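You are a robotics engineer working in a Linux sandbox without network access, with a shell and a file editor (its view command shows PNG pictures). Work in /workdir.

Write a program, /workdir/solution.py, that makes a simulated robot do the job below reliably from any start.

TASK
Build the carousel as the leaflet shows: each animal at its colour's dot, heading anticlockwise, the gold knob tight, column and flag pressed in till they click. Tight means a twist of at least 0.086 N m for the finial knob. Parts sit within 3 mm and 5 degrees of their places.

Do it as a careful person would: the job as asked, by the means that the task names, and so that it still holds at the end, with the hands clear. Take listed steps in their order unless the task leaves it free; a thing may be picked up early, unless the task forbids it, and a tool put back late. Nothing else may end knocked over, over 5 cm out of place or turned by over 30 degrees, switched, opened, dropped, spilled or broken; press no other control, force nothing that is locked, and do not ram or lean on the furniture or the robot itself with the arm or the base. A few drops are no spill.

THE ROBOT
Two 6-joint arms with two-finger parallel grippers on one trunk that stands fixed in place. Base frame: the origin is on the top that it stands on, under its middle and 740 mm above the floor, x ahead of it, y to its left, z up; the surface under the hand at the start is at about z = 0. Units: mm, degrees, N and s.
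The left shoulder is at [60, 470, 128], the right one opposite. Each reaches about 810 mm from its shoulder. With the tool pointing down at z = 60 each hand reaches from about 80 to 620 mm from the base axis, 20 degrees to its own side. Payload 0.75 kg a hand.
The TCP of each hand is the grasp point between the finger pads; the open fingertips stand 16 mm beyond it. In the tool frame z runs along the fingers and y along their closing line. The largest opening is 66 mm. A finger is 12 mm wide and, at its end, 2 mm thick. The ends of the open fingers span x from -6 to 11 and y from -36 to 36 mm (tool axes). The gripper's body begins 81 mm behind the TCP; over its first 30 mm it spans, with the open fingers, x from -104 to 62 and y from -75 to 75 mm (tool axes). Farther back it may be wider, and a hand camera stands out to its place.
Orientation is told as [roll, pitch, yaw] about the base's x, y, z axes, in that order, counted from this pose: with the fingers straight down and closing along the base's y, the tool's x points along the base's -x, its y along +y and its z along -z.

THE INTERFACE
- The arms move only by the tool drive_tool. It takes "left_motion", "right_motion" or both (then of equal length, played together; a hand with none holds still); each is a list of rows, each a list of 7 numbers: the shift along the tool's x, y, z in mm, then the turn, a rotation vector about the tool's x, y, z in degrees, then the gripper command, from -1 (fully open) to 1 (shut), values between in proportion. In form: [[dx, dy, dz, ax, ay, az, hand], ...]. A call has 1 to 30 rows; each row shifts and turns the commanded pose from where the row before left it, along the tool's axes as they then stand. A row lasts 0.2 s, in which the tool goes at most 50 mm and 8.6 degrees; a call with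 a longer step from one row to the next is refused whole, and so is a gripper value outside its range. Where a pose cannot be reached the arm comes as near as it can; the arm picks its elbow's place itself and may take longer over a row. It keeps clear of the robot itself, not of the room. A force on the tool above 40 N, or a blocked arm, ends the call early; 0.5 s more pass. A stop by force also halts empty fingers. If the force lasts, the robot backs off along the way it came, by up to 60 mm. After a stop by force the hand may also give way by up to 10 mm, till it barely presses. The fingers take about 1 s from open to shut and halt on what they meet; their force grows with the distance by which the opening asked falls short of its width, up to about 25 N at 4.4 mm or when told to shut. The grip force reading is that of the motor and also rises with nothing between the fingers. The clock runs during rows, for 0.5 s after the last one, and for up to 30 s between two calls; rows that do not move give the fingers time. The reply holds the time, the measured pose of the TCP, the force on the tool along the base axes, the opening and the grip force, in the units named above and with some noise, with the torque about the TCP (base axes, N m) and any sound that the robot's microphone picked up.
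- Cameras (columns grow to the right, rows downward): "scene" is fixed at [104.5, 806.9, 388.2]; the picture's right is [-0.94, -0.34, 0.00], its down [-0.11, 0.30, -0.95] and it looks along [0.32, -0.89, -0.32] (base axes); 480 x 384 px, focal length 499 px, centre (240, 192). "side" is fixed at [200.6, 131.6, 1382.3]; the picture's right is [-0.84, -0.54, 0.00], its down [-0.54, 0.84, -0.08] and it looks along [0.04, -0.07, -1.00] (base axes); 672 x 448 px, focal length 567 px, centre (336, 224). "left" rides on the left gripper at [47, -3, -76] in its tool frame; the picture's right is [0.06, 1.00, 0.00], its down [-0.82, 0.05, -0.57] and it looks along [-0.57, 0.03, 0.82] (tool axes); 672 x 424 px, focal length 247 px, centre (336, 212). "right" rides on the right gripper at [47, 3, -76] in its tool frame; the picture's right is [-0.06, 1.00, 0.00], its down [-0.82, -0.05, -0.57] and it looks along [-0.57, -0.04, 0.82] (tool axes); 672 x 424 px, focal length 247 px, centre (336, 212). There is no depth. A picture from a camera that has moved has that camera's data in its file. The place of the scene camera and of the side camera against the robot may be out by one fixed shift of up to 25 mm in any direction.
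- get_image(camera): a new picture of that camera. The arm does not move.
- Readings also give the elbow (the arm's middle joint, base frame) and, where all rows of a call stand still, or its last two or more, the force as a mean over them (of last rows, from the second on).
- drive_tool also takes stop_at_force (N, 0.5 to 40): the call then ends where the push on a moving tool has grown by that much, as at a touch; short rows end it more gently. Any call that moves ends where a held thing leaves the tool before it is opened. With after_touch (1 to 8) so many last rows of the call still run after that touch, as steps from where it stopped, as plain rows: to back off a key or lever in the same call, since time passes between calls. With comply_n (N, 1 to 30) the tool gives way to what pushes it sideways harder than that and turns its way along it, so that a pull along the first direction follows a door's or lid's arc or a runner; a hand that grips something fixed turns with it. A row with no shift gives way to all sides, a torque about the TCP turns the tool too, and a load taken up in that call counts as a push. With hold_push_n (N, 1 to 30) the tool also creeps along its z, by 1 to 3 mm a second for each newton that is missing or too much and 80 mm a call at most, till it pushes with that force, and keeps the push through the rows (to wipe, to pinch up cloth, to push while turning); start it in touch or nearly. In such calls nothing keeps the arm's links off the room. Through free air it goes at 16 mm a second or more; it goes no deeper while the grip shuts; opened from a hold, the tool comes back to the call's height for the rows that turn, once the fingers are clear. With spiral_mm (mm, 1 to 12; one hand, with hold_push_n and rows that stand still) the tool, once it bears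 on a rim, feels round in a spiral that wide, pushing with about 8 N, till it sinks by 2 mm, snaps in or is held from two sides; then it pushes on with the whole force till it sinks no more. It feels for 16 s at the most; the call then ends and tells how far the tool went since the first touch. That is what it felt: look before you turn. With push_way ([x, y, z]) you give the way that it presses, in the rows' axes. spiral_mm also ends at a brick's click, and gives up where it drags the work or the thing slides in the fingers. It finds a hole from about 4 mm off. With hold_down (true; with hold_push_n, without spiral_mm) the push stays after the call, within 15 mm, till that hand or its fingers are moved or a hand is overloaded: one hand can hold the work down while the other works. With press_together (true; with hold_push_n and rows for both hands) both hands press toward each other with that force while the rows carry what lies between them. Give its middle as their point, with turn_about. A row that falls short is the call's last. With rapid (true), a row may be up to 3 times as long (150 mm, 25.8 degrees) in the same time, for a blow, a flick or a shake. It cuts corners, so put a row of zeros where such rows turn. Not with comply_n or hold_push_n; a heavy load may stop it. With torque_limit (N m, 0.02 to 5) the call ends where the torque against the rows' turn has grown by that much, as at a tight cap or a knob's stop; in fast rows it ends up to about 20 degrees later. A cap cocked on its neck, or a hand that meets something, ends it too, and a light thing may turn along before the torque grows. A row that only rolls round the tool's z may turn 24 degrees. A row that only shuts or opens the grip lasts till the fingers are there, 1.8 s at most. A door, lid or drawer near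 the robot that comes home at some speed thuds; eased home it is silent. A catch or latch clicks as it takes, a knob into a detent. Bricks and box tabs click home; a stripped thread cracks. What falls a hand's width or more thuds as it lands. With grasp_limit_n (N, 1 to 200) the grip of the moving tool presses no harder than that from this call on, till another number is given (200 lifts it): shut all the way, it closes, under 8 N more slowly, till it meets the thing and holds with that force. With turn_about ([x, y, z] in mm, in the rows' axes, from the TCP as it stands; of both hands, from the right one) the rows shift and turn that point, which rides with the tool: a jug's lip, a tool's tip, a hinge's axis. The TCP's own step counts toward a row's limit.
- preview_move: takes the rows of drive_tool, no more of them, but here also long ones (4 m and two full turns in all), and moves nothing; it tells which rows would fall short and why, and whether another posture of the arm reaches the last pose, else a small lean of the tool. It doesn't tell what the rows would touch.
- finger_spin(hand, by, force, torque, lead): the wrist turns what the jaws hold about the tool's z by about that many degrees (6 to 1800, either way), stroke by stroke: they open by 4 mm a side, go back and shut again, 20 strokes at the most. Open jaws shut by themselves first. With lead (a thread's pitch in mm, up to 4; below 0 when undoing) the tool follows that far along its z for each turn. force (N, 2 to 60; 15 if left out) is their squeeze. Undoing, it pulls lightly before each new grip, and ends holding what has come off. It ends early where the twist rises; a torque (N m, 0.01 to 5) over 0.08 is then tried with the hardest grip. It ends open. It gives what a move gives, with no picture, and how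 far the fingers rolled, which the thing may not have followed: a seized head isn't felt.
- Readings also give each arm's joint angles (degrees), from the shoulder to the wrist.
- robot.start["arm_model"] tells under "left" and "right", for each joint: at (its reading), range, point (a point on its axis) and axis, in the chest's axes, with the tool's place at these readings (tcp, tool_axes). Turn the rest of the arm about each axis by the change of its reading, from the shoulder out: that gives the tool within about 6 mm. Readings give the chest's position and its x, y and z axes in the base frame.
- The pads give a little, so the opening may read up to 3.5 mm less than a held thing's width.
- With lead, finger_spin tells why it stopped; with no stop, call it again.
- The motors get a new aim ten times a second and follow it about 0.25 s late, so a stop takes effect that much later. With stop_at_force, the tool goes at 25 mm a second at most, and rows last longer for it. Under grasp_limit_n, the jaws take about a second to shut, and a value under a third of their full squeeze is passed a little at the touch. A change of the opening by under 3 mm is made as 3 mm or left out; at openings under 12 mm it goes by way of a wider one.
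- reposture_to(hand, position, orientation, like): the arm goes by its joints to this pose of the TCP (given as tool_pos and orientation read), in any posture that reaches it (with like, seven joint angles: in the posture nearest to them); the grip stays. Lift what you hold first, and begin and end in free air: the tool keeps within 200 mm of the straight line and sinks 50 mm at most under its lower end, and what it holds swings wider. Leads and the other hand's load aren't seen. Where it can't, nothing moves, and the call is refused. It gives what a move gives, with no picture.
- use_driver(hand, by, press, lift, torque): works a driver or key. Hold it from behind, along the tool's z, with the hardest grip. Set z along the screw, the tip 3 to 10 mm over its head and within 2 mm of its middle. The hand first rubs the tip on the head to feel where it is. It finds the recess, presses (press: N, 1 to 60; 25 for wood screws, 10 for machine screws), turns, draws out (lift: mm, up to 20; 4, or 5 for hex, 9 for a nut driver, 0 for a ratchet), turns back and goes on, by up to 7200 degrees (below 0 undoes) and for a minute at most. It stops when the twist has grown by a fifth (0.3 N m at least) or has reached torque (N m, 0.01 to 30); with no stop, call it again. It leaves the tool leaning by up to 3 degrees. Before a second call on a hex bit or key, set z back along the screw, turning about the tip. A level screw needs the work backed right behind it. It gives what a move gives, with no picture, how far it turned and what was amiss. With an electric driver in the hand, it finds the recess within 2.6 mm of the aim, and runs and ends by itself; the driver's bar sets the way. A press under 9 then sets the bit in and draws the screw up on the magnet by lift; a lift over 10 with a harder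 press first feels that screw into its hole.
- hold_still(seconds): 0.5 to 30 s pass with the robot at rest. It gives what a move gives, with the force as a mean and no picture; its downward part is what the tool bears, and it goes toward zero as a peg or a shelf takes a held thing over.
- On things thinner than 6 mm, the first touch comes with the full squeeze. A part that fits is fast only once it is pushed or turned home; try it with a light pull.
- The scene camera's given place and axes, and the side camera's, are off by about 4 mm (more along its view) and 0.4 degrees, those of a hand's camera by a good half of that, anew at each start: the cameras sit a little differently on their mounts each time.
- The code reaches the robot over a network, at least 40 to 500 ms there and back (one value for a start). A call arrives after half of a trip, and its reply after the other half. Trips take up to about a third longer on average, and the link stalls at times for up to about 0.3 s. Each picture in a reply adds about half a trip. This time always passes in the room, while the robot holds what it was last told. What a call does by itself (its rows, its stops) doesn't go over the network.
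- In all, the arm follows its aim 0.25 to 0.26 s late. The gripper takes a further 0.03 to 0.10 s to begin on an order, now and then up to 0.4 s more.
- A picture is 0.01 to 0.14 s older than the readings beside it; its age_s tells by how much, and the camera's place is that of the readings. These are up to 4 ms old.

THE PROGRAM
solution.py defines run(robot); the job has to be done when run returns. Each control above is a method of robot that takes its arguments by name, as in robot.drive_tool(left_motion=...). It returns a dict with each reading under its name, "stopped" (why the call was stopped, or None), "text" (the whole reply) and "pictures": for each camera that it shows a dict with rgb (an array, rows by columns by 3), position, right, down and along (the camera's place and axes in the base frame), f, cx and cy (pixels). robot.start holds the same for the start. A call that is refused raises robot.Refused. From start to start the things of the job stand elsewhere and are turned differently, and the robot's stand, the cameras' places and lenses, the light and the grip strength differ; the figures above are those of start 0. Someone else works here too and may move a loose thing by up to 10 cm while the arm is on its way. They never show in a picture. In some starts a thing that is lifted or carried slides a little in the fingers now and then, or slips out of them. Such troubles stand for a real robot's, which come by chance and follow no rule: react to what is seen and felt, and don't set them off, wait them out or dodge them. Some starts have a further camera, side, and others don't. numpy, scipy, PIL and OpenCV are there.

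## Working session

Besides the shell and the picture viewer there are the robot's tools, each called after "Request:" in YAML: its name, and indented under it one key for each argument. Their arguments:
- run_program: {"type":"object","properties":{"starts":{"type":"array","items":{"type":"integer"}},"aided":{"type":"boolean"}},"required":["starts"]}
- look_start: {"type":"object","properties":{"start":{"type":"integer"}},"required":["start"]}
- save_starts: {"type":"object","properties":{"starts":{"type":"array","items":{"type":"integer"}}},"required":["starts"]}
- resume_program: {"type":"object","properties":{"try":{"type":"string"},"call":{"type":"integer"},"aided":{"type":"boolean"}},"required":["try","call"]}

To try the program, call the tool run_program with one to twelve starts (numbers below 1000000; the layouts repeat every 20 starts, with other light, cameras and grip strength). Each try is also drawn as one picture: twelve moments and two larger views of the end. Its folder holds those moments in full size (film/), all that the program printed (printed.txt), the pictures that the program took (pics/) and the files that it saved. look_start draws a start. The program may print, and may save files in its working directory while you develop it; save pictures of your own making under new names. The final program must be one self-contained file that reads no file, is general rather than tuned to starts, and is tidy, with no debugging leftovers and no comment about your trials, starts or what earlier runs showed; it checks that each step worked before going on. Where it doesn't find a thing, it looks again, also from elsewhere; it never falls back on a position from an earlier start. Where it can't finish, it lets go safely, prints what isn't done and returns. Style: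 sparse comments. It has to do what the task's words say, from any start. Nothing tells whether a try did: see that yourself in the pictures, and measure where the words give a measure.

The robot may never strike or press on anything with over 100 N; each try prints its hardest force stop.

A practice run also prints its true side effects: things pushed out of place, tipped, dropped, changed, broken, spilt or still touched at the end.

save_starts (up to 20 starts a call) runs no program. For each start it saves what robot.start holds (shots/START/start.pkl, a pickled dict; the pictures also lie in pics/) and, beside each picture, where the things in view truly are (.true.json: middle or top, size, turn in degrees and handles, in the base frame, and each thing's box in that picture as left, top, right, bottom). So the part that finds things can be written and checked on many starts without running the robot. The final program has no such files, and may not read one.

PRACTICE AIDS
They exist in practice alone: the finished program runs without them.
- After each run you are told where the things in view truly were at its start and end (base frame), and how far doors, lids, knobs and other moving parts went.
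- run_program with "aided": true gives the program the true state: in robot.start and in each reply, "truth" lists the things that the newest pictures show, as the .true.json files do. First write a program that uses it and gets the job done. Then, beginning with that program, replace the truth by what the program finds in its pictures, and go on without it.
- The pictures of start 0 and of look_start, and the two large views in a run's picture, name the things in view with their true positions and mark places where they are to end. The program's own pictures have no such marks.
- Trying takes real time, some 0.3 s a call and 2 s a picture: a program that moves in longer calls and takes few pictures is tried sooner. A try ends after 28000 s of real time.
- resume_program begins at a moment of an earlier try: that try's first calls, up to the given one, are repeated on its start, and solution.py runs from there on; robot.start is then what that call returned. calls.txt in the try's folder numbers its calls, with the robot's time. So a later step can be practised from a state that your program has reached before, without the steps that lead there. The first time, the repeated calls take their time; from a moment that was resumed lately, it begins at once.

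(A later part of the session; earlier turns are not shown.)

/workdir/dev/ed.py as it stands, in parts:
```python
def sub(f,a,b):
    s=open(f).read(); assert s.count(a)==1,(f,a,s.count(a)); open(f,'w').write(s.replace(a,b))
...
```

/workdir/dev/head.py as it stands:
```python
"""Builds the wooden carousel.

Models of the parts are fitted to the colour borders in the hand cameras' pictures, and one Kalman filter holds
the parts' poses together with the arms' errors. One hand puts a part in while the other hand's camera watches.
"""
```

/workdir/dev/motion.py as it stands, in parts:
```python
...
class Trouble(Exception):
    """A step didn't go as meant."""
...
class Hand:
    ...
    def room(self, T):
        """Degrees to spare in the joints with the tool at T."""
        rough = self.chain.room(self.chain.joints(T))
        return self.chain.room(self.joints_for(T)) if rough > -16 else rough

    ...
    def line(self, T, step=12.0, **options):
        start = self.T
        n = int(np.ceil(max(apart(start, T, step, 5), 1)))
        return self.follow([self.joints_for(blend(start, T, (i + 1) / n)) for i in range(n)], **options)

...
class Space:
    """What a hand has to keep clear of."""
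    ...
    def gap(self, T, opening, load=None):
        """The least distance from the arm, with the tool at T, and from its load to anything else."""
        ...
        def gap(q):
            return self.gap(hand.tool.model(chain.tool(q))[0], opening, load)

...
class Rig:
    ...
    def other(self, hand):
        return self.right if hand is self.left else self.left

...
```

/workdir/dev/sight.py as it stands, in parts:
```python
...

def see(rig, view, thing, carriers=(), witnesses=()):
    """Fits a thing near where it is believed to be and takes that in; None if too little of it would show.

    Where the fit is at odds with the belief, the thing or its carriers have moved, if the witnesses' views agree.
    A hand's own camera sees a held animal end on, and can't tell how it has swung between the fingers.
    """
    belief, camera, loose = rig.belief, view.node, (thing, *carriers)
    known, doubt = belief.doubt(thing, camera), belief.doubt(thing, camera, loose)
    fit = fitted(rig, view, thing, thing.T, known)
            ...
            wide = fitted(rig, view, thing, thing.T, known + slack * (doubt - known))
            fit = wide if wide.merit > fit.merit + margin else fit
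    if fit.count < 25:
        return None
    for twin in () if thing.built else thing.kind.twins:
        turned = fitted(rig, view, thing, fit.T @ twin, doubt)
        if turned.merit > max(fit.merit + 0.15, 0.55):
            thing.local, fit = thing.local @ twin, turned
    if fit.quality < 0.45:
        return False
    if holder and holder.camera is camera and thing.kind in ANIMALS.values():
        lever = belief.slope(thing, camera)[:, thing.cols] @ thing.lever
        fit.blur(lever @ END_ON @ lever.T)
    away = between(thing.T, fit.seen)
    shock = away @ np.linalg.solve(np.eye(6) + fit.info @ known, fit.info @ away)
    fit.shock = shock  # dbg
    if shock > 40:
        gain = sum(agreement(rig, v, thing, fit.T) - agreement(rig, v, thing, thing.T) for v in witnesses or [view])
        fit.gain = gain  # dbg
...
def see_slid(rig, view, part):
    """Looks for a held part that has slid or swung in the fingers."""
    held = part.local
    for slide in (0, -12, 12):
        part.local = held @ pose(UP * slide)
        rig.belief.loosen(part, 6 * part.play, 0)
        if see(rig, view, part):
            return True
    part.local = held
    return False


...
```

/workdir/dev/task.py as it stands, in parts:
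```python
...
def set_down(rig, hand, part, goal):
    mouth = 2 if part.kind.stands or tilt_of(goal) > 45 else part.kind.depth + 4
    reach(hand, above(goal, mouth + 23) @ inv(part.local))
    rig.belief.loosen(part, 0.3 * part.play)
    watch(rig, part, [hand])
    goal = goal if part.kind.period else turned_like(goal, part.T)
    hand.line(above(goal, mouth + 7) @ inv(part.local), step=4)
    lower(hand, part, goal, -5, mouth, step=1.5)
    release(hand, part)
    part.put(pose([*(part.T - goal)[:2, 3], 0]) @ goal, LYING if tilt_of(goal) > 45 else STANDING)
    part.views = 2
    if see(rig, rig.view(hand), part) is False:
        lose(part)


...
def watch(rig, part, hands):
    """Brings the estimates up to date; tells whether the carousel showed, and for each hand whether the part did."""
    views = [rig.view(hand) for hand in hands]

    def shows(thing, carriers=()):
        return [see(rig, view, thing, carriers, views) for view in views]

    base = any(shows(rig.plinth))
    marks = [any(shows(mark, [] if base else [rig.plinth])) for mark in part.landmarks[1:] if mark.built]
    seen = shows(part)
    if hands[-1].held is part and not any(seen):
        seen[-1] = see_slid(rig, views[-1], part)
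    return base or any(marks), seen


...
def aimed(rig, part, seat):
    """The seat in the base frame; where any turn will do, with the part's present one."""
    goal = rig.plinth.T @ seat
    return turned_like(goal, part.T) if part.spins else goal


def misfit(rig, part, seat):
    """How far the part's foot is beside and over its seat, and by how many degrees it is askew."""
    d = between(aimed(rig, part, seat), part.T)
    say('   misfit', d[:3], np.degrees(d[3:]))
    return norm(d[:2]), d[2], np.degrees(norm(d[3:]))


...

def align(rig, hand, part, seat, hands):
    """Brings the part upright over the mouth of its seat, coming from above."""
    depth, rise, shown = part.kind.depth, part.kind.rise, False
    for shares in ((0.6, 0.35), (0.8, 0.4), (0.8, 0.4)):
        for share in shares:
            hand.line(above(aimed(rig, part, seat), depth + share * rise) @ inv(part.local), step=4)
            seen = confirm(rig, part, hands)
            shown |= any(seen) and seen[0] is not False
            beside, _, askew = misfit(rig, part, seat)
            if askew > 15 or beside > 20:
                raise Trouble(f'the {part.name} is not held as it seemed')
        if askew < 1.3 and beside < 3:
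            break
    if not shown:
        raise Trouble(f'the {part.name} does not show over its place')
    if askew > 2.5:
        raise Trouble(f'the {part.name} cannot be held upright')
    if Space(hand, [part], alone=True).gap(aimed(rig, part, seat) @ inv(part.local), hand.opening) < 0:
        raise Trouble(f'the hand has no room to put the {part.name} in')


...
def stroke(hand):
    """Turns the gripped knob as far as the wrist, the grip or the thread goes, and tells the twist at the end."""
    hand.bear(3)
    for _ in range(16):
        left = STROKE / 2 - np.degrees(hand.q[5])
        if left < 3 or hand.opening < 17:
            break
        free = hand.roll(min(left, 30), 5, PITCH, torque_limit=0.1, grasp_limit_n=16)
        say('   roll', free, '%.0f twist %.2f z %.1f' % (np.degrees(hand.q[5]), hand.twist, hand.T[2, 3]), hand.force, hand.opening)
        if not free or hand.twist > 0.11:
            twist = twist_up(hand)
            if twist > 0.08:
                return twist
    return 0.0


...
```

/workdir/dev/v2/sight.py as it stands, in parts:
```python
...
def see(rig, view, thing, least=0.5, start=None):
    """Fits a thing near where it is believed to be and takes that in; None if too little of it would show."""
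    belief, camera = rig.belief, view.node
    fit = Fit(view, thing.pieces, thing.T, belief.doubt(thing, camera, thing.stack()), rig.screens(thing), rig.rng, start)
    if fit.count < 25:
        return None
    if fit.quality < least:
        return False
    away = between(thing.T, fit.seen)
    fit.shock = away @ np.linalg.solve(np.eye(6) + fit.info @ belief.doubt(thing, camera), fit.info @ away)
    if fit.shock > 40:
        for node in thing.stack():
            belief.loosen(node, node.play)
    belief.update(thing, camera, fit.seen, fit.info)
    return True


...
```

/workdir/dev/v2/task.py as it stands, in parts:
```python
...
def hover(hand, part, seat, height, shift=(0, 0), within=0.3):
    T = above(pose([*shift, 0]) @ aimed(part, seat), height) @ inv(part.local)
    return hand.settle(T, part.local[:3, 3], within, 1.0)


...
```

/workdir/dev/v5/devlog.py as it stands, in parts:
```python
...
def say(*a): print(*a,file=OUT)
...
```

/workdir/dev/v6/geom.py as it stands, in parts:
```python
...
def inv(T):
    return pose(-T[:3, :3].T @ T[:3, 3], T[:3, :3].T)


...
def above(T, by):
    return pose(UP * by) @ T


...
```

```bash
cd /workdir/dev; awk '/^stance knob/{f=1} /done knob/{f=0} f' ../runs/021_start176/out.txt | grep -v '^   \. ' | cut -c1-170 | head -120
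```

```text
stance knob left 6
   opening 22.2 z -0.6
   roll True -103 twist 0.08 z 204.7 [-5.3  7.9  4.6] 21.4
   roll True -73 twist 0.08 z 204.5 [-3.4  7.  11. ] 21.4
   roll True -43 twist 0.06 z 204.4 [-2.   6.1  6.6] 21.1
   roll True -12 twist 0.02 z 203.9 [-2.4  7.7  5.4] 19.3
   roll True 17 twist 0.08 z 203.6 [-0.2  6.2  7. ] 19.2
   roll True 48 twist 0.05 z 204.0 [ 4.2  1.2 13.6] 19.3
   roll True 77 twist 0.09 z 203.9 [ 7.3 -3.3 12.7] 16.5
   #715 ['stopped in row 1 (left hand): the held thing left the tool; the commanded pose is now the measured one']
   misfit [-0.22  0.11  0.68] [ 0.3  -0.51  0.  ]
     see #718 l canopy True 503 0.93 [ 2.5  -5.2   0.04] [ 0.02 -0.02 -2.29] chi 26 
   TRUE knob [324.0, -8.0, 182.0] yaw -44.0 tilt 0
   TRUE plinth [324.0, -8.0, 20.0] yaw -165.0 tilt 0
   TRUE canopy [325.0, -8.0, 145.0] yaw -165.0 tilt 0
   misfit [-0.21  0.06 -0.57] [-0.56  0.17 -0.  ]
   opening 22.6 z -0.4
   roll True -102 twist 0.02 z 202.3 [-4.6  7.5  3.3] 23.2
   roll True -72 twist 0.01 z 202.0 [-4.8  8.8  3.1] 23.2
   roll True -42 twist 0.05 z 201.9 [-2.1  3.8 10.1] 22.9
   roll True -12 twist 0.01 z 202.5 [-4.3  9.5  3.1] 21.9
   roll True 18 twist 0.07 z 202.8 [-3.4  8.6  3.1] 19.9
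   roll True 48 twist 0.05 z 203.0 [ 3.4 -1.9 11.8] 19.9
   roll True 77 twist 0.05 z 202.9 [ 3.8 -2.7 12.1] 20.1
   roll True 108 twist 0.08 z 202.8 [0.5 1.8 6.6] 20.1
   roll True 135 twist 0.02 z 202.5 [-2.1  4.4  1.4] 19.9
   misfit [-0.26  0.06 -0.68] [-0.13  0.19 -0.  ]
   TRUE knob [324.0, -9.0, 180.0] yaw 53.0 tilt 0
   TRUE plinth [324.0, -9.0, 20.0] yaw -166.0 tilt 0
   TRUE canopy [325.0, -9.0, 145.0] yaw -165.0 tilt 0
   misfit [-0.12  0.04 -1.73] [0.31 0.37 0.  ]
   opening 19.8 z 0.9
   roll True -103 twist 0.06 z 202.2 [-0.3  0.5  6. ] 19.9
   roll True -73 twist 0.06 z 202.5 [-1.5  2.2  3.3] 19.9
   roll True -43 twist 0.03 z 202.4 [ 4.8 -9.1 11.7] 19.9
   roll True -13 twist 0.02 z 202.0 [ 4.7 -8.6 15.2] 19.8
   roll True 17 twist 0.06 z 201.4 [ 3.  -4.9 12.3] 19.8
   roll True 47 twist 0.03 z 201.5 [ 4.4 -7.8 13.4] 19.9
   roll True 77 twist 0.05 z 201.4 [ 5.2 -9.8 14.9] 19.9
   roll True 107 twist 0.01 z 201.0 [-3.2  1.8  4.1] 20.1
   roll True 135 twist 0.05 z 201.0 [ 4.7 -7.7 12.1] 19.9
   misfit [-0.23  0.06 -1.93] [0.61 0.04 0.  ]
   TRUE knob [324.0, -8.0, 179.0] yaw 143.0 tilt 0
   TRUE plinth [324.0, -8.0, 20.0] yaw -166.0 tilt 0
   TRUE canopy [325.0, -8.0, 145.0] yaw -165.0 tilt 0
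   misfit [-0.11  0.01 -2.88] [0.64 0.5  0.  ]
   opening 22.3 z -0.5
   roll True -102 twist 0.00 z 200.9 [-5.1  6.2  2.9] 22.3
   roll True -73 twist 0.02 z 200.5 [-4.2  8.9  2.4] 22.3
   roll True -42 twist 0.03 z 200.5 [-0.6  1.6  9.7] 19.9
   roll True -12 twist 0.03 z 200.2 [-3.6  7.8  2.2] 19.8
   roll True 18 twist 0.04 z 199.8 [-4.3  8.6  1.6] 19.8
   roll True 48 twist 0.04 z 200.1 [-2.8  6.   1.6] 19.9
   roll True 78 twist 0.02 z 200.0 [ 1.2 -1.1  9.3] 19.9
   roll True 107 twist 0.07 z 199.9 [0.4 1.4 4.1] 20.1
   roll True 135 twist 0.02 z 199.6 [ 3.2 -4.1 13.5] 19.9
   misfit [-0.21  0.03 -2.89] [0.75 0.43 0.  ]
   TRUE knob [324.0, -8.0, 177.0] yaw -128.0 tilt 0
   TRUE plinth [324.0, -8.0, 20.0] yaw -166.0 tilt 0
   TRUE canopy [325.0, -8.0, 145.0] yaw -165.0 tilt 0
   misfit [-0.07 -0.11 -4.56] [0.62 0.74 0.  ]
   opening 27.1 z -3.7
   roll True -103 twist 0.03 z 195.6 [-2.3  2.6  5.1] 26.8
   roll True -73 twist 0.09 z 195.6 [-1.5  2.5  6.5] 26.6
   #821 ['stopped in row 6 (left hand): the held thing left the tool; the commanded pose is now the measured one']
   roll False -42 twist -0.00 z 192.0 [-1.2  2.6 -2.2] 0.0
   nudge -41.1 twist 0.02 [-3.7  7.  -3.2] 0.0
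   nudge -39.6 twist -0.00 [-3.8  7.1 -2.5] 0.0
   nudge -38.1 twist 0.03 [-0.1  0.  -1.2] 0.0
   nudge -36.6 twist 0.01 [-4.5  6.1 -2.5] 0.0
   misfit [-0.15 -0.07 -4.79] [0.97 0.22 0.  ]
     see #829 l canopy True 506 0.88 [10.63 -5.26 -0.1 ] [ 0.12  0.11 -0.34] chi 73 gain 0.82
   TRUE knob [335.0, -14.0, 177.0] yaw -179.0 tilt 0
   TRUE plinth [335.0, -14.0, 20.0] yaw -166.0 tilt 0
   TRUE canopy [336.0, -14.0, 145.0] yaw -166.0 tilt 0
   misfit [ 0.09 -0.14 -5.66] [ 0.34 -0.5   0.  ]
   opening 22.1 z 0.3
   #839 ['stopped in row 3 (left hand): the torque grew by the amount asked; the commanded pose is now the measured one']
   roll False -129 twist -0.08 z 199.8 [ 4.1 -6.6  7.6] 20.2
   nudge -128.2 twist 0.16 [-0.2  0.7 -2.3] 19.6
   nudge -126.8 twist 0.13 [-4.   6.  -7.1] 19.6
   nudge -125.5 twist 0.24 [-0.2 -2.8  1.3] 19.6
   nudge -123.9 twist 0.18 [-5.1  7.6 -7.6] 19.6
   misfit [ 0.01 -0.08 -5.38] [ 0.68 -0.75  0.  ]
   TRUE knob [335.0, -14.0, 177.0] yaw 178.0 tilt 0
   TRUE plinth [335.0, -14.0, 20.0] yaw -166.0 tilt 0
   TRUE canopy [335.0, -14.0, 145.0] yaw -167.0 tilt 0
   misfit [-0.07 -0.08 -4.63] [0.73 0.09 0.  ]
```

```bash
cd /workdir/dev; for r in ../runs/021_start*; do echo $r $(grep -h '^stance knob' $r/out.txt | head -1) ':' $(awk '/^stance knob/{f=1} /done knob/{f=0} f' $r/out.txt | grep 'opening .* z ' | awk '{printf "%s/%s ", $2, $4}'); done; grep -n "KNOB = " -A6 kit.py
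```

```text
../runs/021_start161 stance knob left 0 : 21.2/-0.7 21.1/-0.2 20.6/-1.2 19.9/-1.4 19.7/0.1
../runs/021_start162 stance knob left 8 : 22.6/-0.5 24.3/-1.6 19.9/0.7 26.6/-3.1 20.1/0.4 22.6/1.2 31.3/-0.9 22.2/0.9
../runs/021_start163 stance knob left 1 : 19.7/0.0 19.7/0.3 19.7/0.9 19.7/-0.2 19.7/-0.6
../runs/021_start165 stance knob left 0 : 20.3/0.6 19.7/-0.2 19.7/0.6 19.7/0.2
../runs/021_start168 stance knob left 9 : 20.4/1.0 23.5/-1.1 23.5/-1.5 27.2/-4.6 23.5/-0.5 22.1/1.6 33.3/-2.1 33.0/-0.3 22.8/1.3 27.9/1.2
../runs/021_start169 stance knob left 1 : 21.2/0.2 21.2/0.2 21.1/-0.5 22.3/-0.7 19.6/0.2
../runs/021_start170 stance knob right 0 : 21.2/0.4 19.6/-0.3 19.6/0.1 22.2/-1.4 19.6/-0.7
../runs/021_start173 stance knob right 0 : 21.0/0.8 20.6/1.5 19.6/-0.0 19.6/-0.2 19.6/-1.6 20.6/2.3 32.5/0.5 32.5/-1.2 19.6/-0.5
../runs/021_start174 stance knob left 1 : 21.3/0.2 20.2/-0.1 19.6/-0.5 19.6/2.5 19.6/2.2
../runs/021_start176 stance knob left 6 : 22.2/-0.6 22.6/-0.4 19.8/0.9 22.3/-0.5 27.1/-3.7 22.1/0.3
../runs/021_start178 stance knob left 1 : 19.8/-0.4 19.8/-1.0 19.8/-0.1 19.8/-1.0 19.8/-0.3
../runs/021_start179 stance knob left 0 : 21.2/0.2 21.2/1.8 21.2/0.4 21.2/0.8
```

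```bash
cd /workdir/dev; mkdir -p v7; cp geom.py kin.py kit.py world.py motion.py sight.py plan.py task.py v7/; cat ed.py; PYTHONPATH=. python3 - <<'E'
from ed import *
sub('task.py','''    if hands[-1].held is part and not any(seen):
        seen[-1] = see_slid(rig, views[-1], part)
''','''    if hands[-1].held is part and not any(seen) and False in seen:
        k = seen.index(False)
        seen[k] = see_slid(rig, views[k], part)
''')
sub('sight.py','def see(rig, view, thing, carriers=(), witnesses=()):','def see(rig, view, thing, carriers=(), witnesses=(), least=0.45):')
sub('sight.py','''    if fit.quality < 0.45:
        return False
    if holder''','''    if fit.quality < least:
        return False
    if holder''')
sub('sight.py','''        if see(rig, view, part):
            return True
    part.local = held''','''        if see(rig, view, part, least=0.65):
            return True
    part.local = held''')
sub('task.py','''    for shares in ((0.6, 0.35), (0.8, 0.4), (0.8, 0.4)):
        for share in shares:
            hand.line(above(aimed(rig, part, seat), depth + share * rise) @ inv(part.local), step=4)
            seen''','''    for shares in ((0.6, 0.35), (0.8, 0.4), (0.8, 0.4)):
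        for share in shares:
            hand.line(hover(rig, hand, part, seat, depth + share * rise, -2), step=4)
            seen''')
sub('task.py','''    if Space(hand, [part], alone=True).gap(aimed(rig, part, seat) @ inv(part.local), hand.opening) < 0:
        raise Trouble(f'the hand has no room to put the {part.name} in')
''','''    hover(rig, hand, part, seat, 0, 0)
''')
sub('task.py','''def align(rig, hand, part, seat, hands):''','''def hover(rig, hand, part, seat, height, least):
    """The tool pose that holds the part that high over its seat; it has to leave the least gap to all else."""
    T = above(aimed(rig, part, seat), height) @ inv(part.local)
    say('   hover room %.1f gap %.1f' % (hand.room(T), Space(hand, [part], alone=True).gap(T, hand.opening)))
    if hand.room(T) < -6 or Space(hand, [part], alone=True).gap(T, hand.opening) < least:
        raise Trouble(f'the hand has no room to put the {part.name} in')
    return T


def align(rig, hand, part, seat, hands):''')
sub('task.py','''    watch(rig, part, [hand])
    hands = [rig.other(hand), hand] if''','''    watch(rig, part, [hand])
    if misfit(rig, part, seat)[2] > 12:
        part.balks += 1
        raise Trouble(f'the {part.name} has swung in the fingers')
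    hands = [rig.other(hand), hand] if''')
sub('task.py','''        if not free or hand.twist > 0.11:
''','''        if hand.opening >= 17 and (not free or hand.twist > 0.11):
''')
E
cat mock.py | head -130; grep -h "misfit" -B0 ../runs/021_start176/out.txt | head -3
```

```text
def sub(f,a,b):
    s=open(f).read(); assert s.count(a)==1,(f,a,s.count(a)); open(f,'w').write(s.replace(a,b))
def between(f,start,end,new):
    s=open(f).read(); i=s.index(start); j=s.index(end,i); open(f,'w').write(s[:i]+new+s[j:])
"python3 mock.py layout[,layout] [seed] [drop rate] : runs ../solution.py on a fake robot with mocked picture fits"
import sys,os,pickle,json,glob,time,traceback,numpy as np
os.makedirs('/tmp/mock',exist_ok=True)
SRC=open(os.environ.get('SOL','/workdir/solution.py')).read()
def go(layout,seed,rate):
    d='/tmp/mock/%d_%d'%(layout,seed); os.makedirs(d,exist_ok=True); os.chdir(d)
    import types; M=types.ModuleType('sol'); sys.modules['sol']=M; G=M.__dict__
    exec(compile(SRC,'solution.py','exec'),G); globals().update({k:v for k,v in G.items() if k not in('go','time','__name__','os','sys')})
    rng=np.random.default_rng(seed+100*layout); note=lambda *a:(G['say'] if 'say' in G else print)('MOCK',*a)
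    if 'checkpoint' in G: G['checkpoint']=lambda rig,tag:G['say']('== checkpoint',rig.n,tag,'t=%.0f'%rig.time); G['finish']=lambda:0
    tr={}
    for f in glob.glob('/workdir/shots/%d/pics/*.true.json'%layout):
        for t in json.load(open(f))['things']: tr[t['name']+('' if 'tray' not in t['name'] else str(t['centre'][1]>0))]=t
    P=lambda t:pose([*t['centre'][:2],0],rz(t['yaw']))
    L,R=P(tr['carousel parts trayTrue']),P(tr['carousel parts trayFalse'])
    class B:
        def __init__(s,name,kind,T): s.name,s.kind,s.T,s.seat=name,kind,T,None
    W=[B('plinth',PLINTH,P(tr['carousel plinth']))]+[B(n,ANIMALS[n],L@pose([*p,4])) for n,p in dict(elephant=(-53,-80),tiger=(53,-80),turtle=(-53,-15),tapir=(57,-15)).items()]
    W+=[B('pole',POLE,L@pose([x,70,4])) for x in(-84,-28,28,84)]+[B('canopy',CANOPY,R@pose([20,34,4],rz(10))),B('column',COLUMN,R@pose([-80,-82,4])),B('knob',KNOB,R@pose([0,-100,4])),B('flag',FLAG,R@pose([75,-90,4]))]
    sh=DECK-PEG+SHOULDER
    def seats(b):
        k=b.kind
        if k is POLE: return [pose([*polar(75,90*i+45),22]) for i in range(4)]
        if b.name in ANIMALS: i=list(ANIMALS).index(b.name); return [pose([*polar(55,90*i),22],rz(90*i+90))]
        return [pose(UP*{'column':DECK-PEG,'canopy':sh,'knob':sh+HUB_TOP+6,'flag':sh+HUB_TOP+KNOB_TOP-FLAG.depth}[b.name])]
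    class Robot:
        class Refused(Exception): pass
        def __init__(s):
            s.start=pickle.load(open('/workdir/shots/%d/start.pkl'%layout,'rb')); s.t=0; s.a={}; s.knocks={}; s.n=0; s.cpu=time.process_time()
            s.start['truth']=[tr['carousel plinth']]
            for h in('left','right'):
                T=tool_reading(s.start,h); c=Chain(s.start['arm_model'][h],np.array([0,0,128.]))
                s.a[h]=types.SimpleNamespace(T=T,cmd=T,c=c,q=c.joints(T),open=66.,held=None,F=np.zeros(3),M=inv(T)@picture_pose(s.start['pictures'][h]))
        def reply(s,text='time',stopped=None):
            s.t+=min(30,time.process_time()-s.cpu)+.8; s.cpu=time.process_time(); s.n+=1
            r=dict(time=s.t,text=text,stopped=stopped,pictures={})
            for h,a in s.a.items():
                r.update({h+'_tool_pos':list(a.T[:3,3]),h+'_orientation':list(Rotation.from_matrix(a.T[:3,:3]@DOWN_POSE).as_euler('xyz',degrees=True)),h+'_opening':a.open,h+'_contact_force':list(a.F),h+'_wrist_torque':[0,0,getattr(a,'tw',0)],h+'_joint angles':[0]*7})
            return r
        def get_image(s,camera):
            a=s.a[camera]; C=a.T@a.M; r=s.reply()
            return dict(text='time',stopped=None,pictures={camera:dict(s.start['pictures'][camera],position=C[:3,3],right=C[:3,0],down=C[:3,1],along=C[:3,2])})
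        def reposture_to(s,hand,**k): s.a[hand].cmd=s.a[hand].T; return s.reply()
        def hold_still(s,seconds): return s.reply()
        def fall(s,b,at):
            for i in range(200):
                ways=b.kind.lying()+b.kind.standing()[:3]*b.kind.stands
                T=pose([*(at[:2]+rng.normal(size=2)*(20+i)),0])@ways[rng.integers(len(ways))]
                X=apply(T,b.kind.cloud)
                if 100<T[0,3]<420 and min(cKDTree(apply(o.T,o.kind.cloud)[:,:2]).query(X[:,:2])[0].min() for o in W if o is not b)>4 and norm(T[:2,3]-W[0].T[:2,3])>90: break
            b.T=T; note('fell',b.name,T[:3,3],'tilt %.0f'%tilt_of(T))
        def drive_tool(s,left_motion=None,right_motion=None,**o):
            h='left' if left_motion else 'right'; a=s.a[h]; text=''; rows=left_motion or right_motion
            assert 0<len(rows)<=30
            for row in rows:
                assert norm(row[:3])<=50 and norm(row[3:6])<=8.6 and abs(row[6])<=1,row
                s.t+=.2; a.cmd=a.cmd@pose(row[:3],rot(np.radians(row[3:6]))); q=a.c.joints(a.cmd)
                if a.c.room(q)<-9 or q[2]==0: note('OUT OF REACH',h,np.degrees(q))
                M=np.sin(q[1])-.35; band=np.radians([.12,.95+.6*M,.42,.1,.25,.2]); q=q+np.radians([0,.2+.9*M,0,0,0,0]); q=np.clip(a.q,q-band,q+band); T=a.c.tool(q); a.F=np.zeros(3); b=a.held
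                if b and getattr(a,'spin',0):
                    low=b.T[2,3]+(15 if b.name=='knob' else 29)+16-T[2,3]
                    if low>0: T=above(T,low); q=a.c.joints(T)
                    turn=row[5]*(norm(row[3:5])<1e-3)
                    if b.name=='canopy': b.T=b.T@pose(R=rz(-turn))
                    else:
                        b.turn=getattr(b,'turn',0)+turn; a.tw=min(.22,max(0,b.turn-1080)*.03+.03); b.tight=a.tw>.13; b.T=above(b.T,b.seat[2,3]-min(6,b.turn/180)-b.T[2,3])
                        if b.tight and not getattr(b,'did',0): b.did=1; W[9].T=W[9].T@pose(R=rz(-4))
                elif b:
                    X=T@a.rel; low=-apply(X,b.kind.hull)[:,2].min(); S=min([W[0].T@x for x in seats(b)],key=lambda S:norm(S[:2,3]-X[:2,3]))
                    off=norm(S[:2,3]-X[:2,3]); yaw=abs(wrap(yaw_of(inv(S)@X),{'column':90,'flag':1}.get(b.name,b.kind.period or 1)))
                    if off<25 and X[2,3]>S[2,3]-15:
                        b.inside=X[2,3]<S[2,3]+b.kind.depth and(getattr(b,'inside',0) or off<1.1 and yaw<3)
                        low=S[2,3]-X[2,3]+(b.kind.depth if not b.inside else 0)
                    if low>0: a.F[2]=2.3*low; T=above(T,low); q=a.c.joints(T)
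                    if getattr(b,'inside',0) and off>.4: T=pose(np.r_[S[:2,3]-X[:2,3],0]*(1-.4/off))@T; q=a.c.joints(T)
                    if b.name in('column','flag') and getattr(b,'inside',0) and a.F[2]>15 and not getattr(b,'snap',0): b.snap=1; text+='heard: snap\n'
                    b.T=T@a.rel
                a.q,a.T=q,T
                if b and not getattr(a,'spin',0) and len(rows)>12 and T[2,3]>120 and rng.random()<rate/25:
                    a.held=None; a.open=0; a.cmd=a.T; s.fall(b,T[:3,3]); return s.reply('the held thing left the tool; the commanded pose is now the measured one','left')
                want=33*(1-row[6])
                if b and want>a.open+1:
                    a.held=None; a.tw=0
                    if getattr(a,'spin',0): a.spin=0
                    elif getattr(b,'inside',0): b.T=turned_like(pose(b.T[:3,3]),b.T); b.seat=S
                    elif low<-6 or tilt_of(b.T)>8 and tilt_of(b.T)<80: note('LET GO',b.name,low,tilt_of(b.T)); s.fall(b,b.T[:3,3])
                if not a.held:
                    for c in (W[9:10] if T[2,3]<180 else [])+W[:0:-1] if want<a.open-1 else ():
                        X=apply(inv(T)@c.T,c.kind.cloud); X=X[(abs(X[:,0])<8)&(X[:,2]<16)&(X[:,2]>-15)&(abs(X[:,1])<a.open/2+2)]
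                        if len(X) and np.ptp(X[:,1])>want: a.held,a.rel,want=c,inv(T)@c.T,np.ptp(X[:,1])-1.5; a.spin=c.seat is not None and c.name in('knob','canopy'); c.seat=c.seat if a.spin else None; break
                    a.open=want
                for c in W:
                    if c is not a.held:
                        g=box_distance(hand_boxes(a.open),apply(inv(T)@c.T,c.kind.cloud)) if norm(c.T[:3,3]-T[:3,3])<330 else 9
                        if g<-.7 and (c.name,s.n) not in s.knocks: s.knocks[c.name,s.n]=g; note('KNOCK',h,c.name,round(g,1),'call',s.n,'row',rows.index(row),len(rows),T[:3,3],np.degrees(q),a.open)
            return s.reply(text.strip() or 'time')
    robot=Robot()
    def vinit(s,p,node):
        s.f,s.centre,s.corner,s.node,s.covered=p['f'],np.array([p['cx'],p['cy']])-.5,np.array([671,423]),node,None; s.true=picture_pose(p)
    View.__init__=vinit; View.cover=lambda s,b:0
    def body(pieces): return [b for b in W if any(pieces[-1] is p for p in b.kind.pieces+b.kind.holder)]
    def finit(s,view,pieces,guess,doubt,others,rng):
        s.T,s.quality=guess,0.; e=Edges(view,pieces,guess,others); s.count=len(e); Fit.last=s
        if s.count<12: return
        fix=view.node.T@inv(view.true); opts=[]
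        for b in body(pieces):
            T=fix@b.T; p=90 if b.kind is PLINTH else b.kind.period
            for X in [T@pose(R=rz(y)) for y in range(0,360,p)] if p else [turned_like(T,guess)]:
                d=between(guess,X); opts.append((d@np.linalg.solve(doubt+spread(1.5,1.5),d),X))
        chi,T=min(opts,key=lambda o:o[0]); s.edges=e; s.good=np.ones(len(e),bool); s.quality=.2
        if chi>30: return
        J=view.slopes(apply(guess,e.X),e.n,guess[:3,3]); info=J.T@J/(.09*(2+s.count/40))
        s.T=s.seen=T; s.quality=.85; s.info=np.linalg.solve(np.eye(6)+info@Fit.FLOOR,info)
    Fit.__init__=finit
    def scan(view,pieces,rests,centre,reach,keep):
        out=[]
        for b in body(pieces):
            T=view.node.T@inv(view.true)@b.T
            if (abs(T[:2,3]-centre[:2])<reach).all() and view.shows(view.project(apply(T,b.kind.middle))) and any(abs(tilt_of(r)-tilt_of(T))<20 and abs(T[2,3]-centre[2]-r[2,3])<15 for r in rests): out.append(T)
        return out
    def orient(rig,view,p): p.local=p.local@pose(R=rz(90*round(yaw_of(inv(p.T)@W[0].T)/90)))
    G.update(agreement=lambda rig,view,t,T:float(apart(T,t.T,.01,.01)>1),scan=scan,orient=orient,miscount=lambda *a:0,peg_marks=lambda view,T:np.cos(np.radians(4*(PEG_TURNS-yaw_of(inv(T)@W[10].T)))))
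    t0=time.time()
    try: G['run'](robot)
    except Exception: traceback.print_exc(limit=-3)
    out=open('out.txt').read().splitlines() if 'say' in G else []
    print('layout',layout,'seed',seed,'t=%.0f calls %d cpu %.0f'%(robot.t,robot.n,time.time()-t0),'seated',sum(b.seat is not None for b in W),'fast',sum(getattr(b,'tight',0)+getattr(b,'snap',0) for b in W),'knocks',len(robot.knocks),flush=True)
    for l in [l for l in out if l.startswith(('TROUBLE','MOCK','CRASH','stance'))][:int(os.environ.get('N',8))]: print('    ',l[:150],flush=True)
for l in sys.argv[1].split(','): go(int(l),int(sys.argv[2]) if len(sys.argv)>2 else 0,float(sys.argv[3]) if len(sys.argv)>3 else 0)
   misfit [-0.08 -0.92 30.37] [-0.68  0.2  -0.05]
--
   misfit [-0.81 -0.02 25.47] [-0.14  0.18  0.01]
```

```bash
cd /workdir/dev; export OMP_NUM_THREADS=1 OPENBLAS_NUM_THREADS=1; python3 build.py dev; cp ../solution.py /tmp/devsol.py; (SOL=/tmp/devsol.py timeout 560 python3 mock.py 2,13 > /tmp/m1.txt 2>&1 &) ; SOL=/tmp/devsol.py timeout 560 python3 mock.py 11,8 > /tmp/m2.txt 2>&1; sleep 15; cat /tmp/m1.txt /tmp/m2.txt; for l in 2 13 11 8; do echo $l; grep -h "hover room" /tmp/mock/${l}_0/out.txt | awk '{print $3}' | sort -n | head -2 | xargs;  grep -h "hover room" /tmp/mock/${l}_0/out.txt | awk '{print $5}' | sort -n | head -4 | xargs; done
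```

```text
the carousel is built
layout 2 seed 0 t=1416 calls 826 cpu 143 seated 12 fast 3 knocks 0
     stance knob left 5
     stance knob left 5
     stance canopy left 2
     stance knob left 5
the carousel is built
layout 11 seed 0 t=1449 calls 832 cpu 149 seated 12 fast 3 knocks 0
     stance knob left 0
     stance knob left 0
     stance canopy left 0
     stance knob left 0
the carousel is built
layout 8 seed 0 t=1504 calls 867 cpu 166 seated 12 fast 3 knocks 0
     stance knob left 6
     stance knob left 6
     stance canopy left 3
     stance knob left 6
2
11.1 12.0
7.5 8.1 8.8 8.9
13
27.6 27.8
5.0 6.2 6.4 8.9
11
15.9 17.5
4.6 7.9 8.6 8.8
8
19.9 22.6
7.9 8.9 9.2 10.0
```

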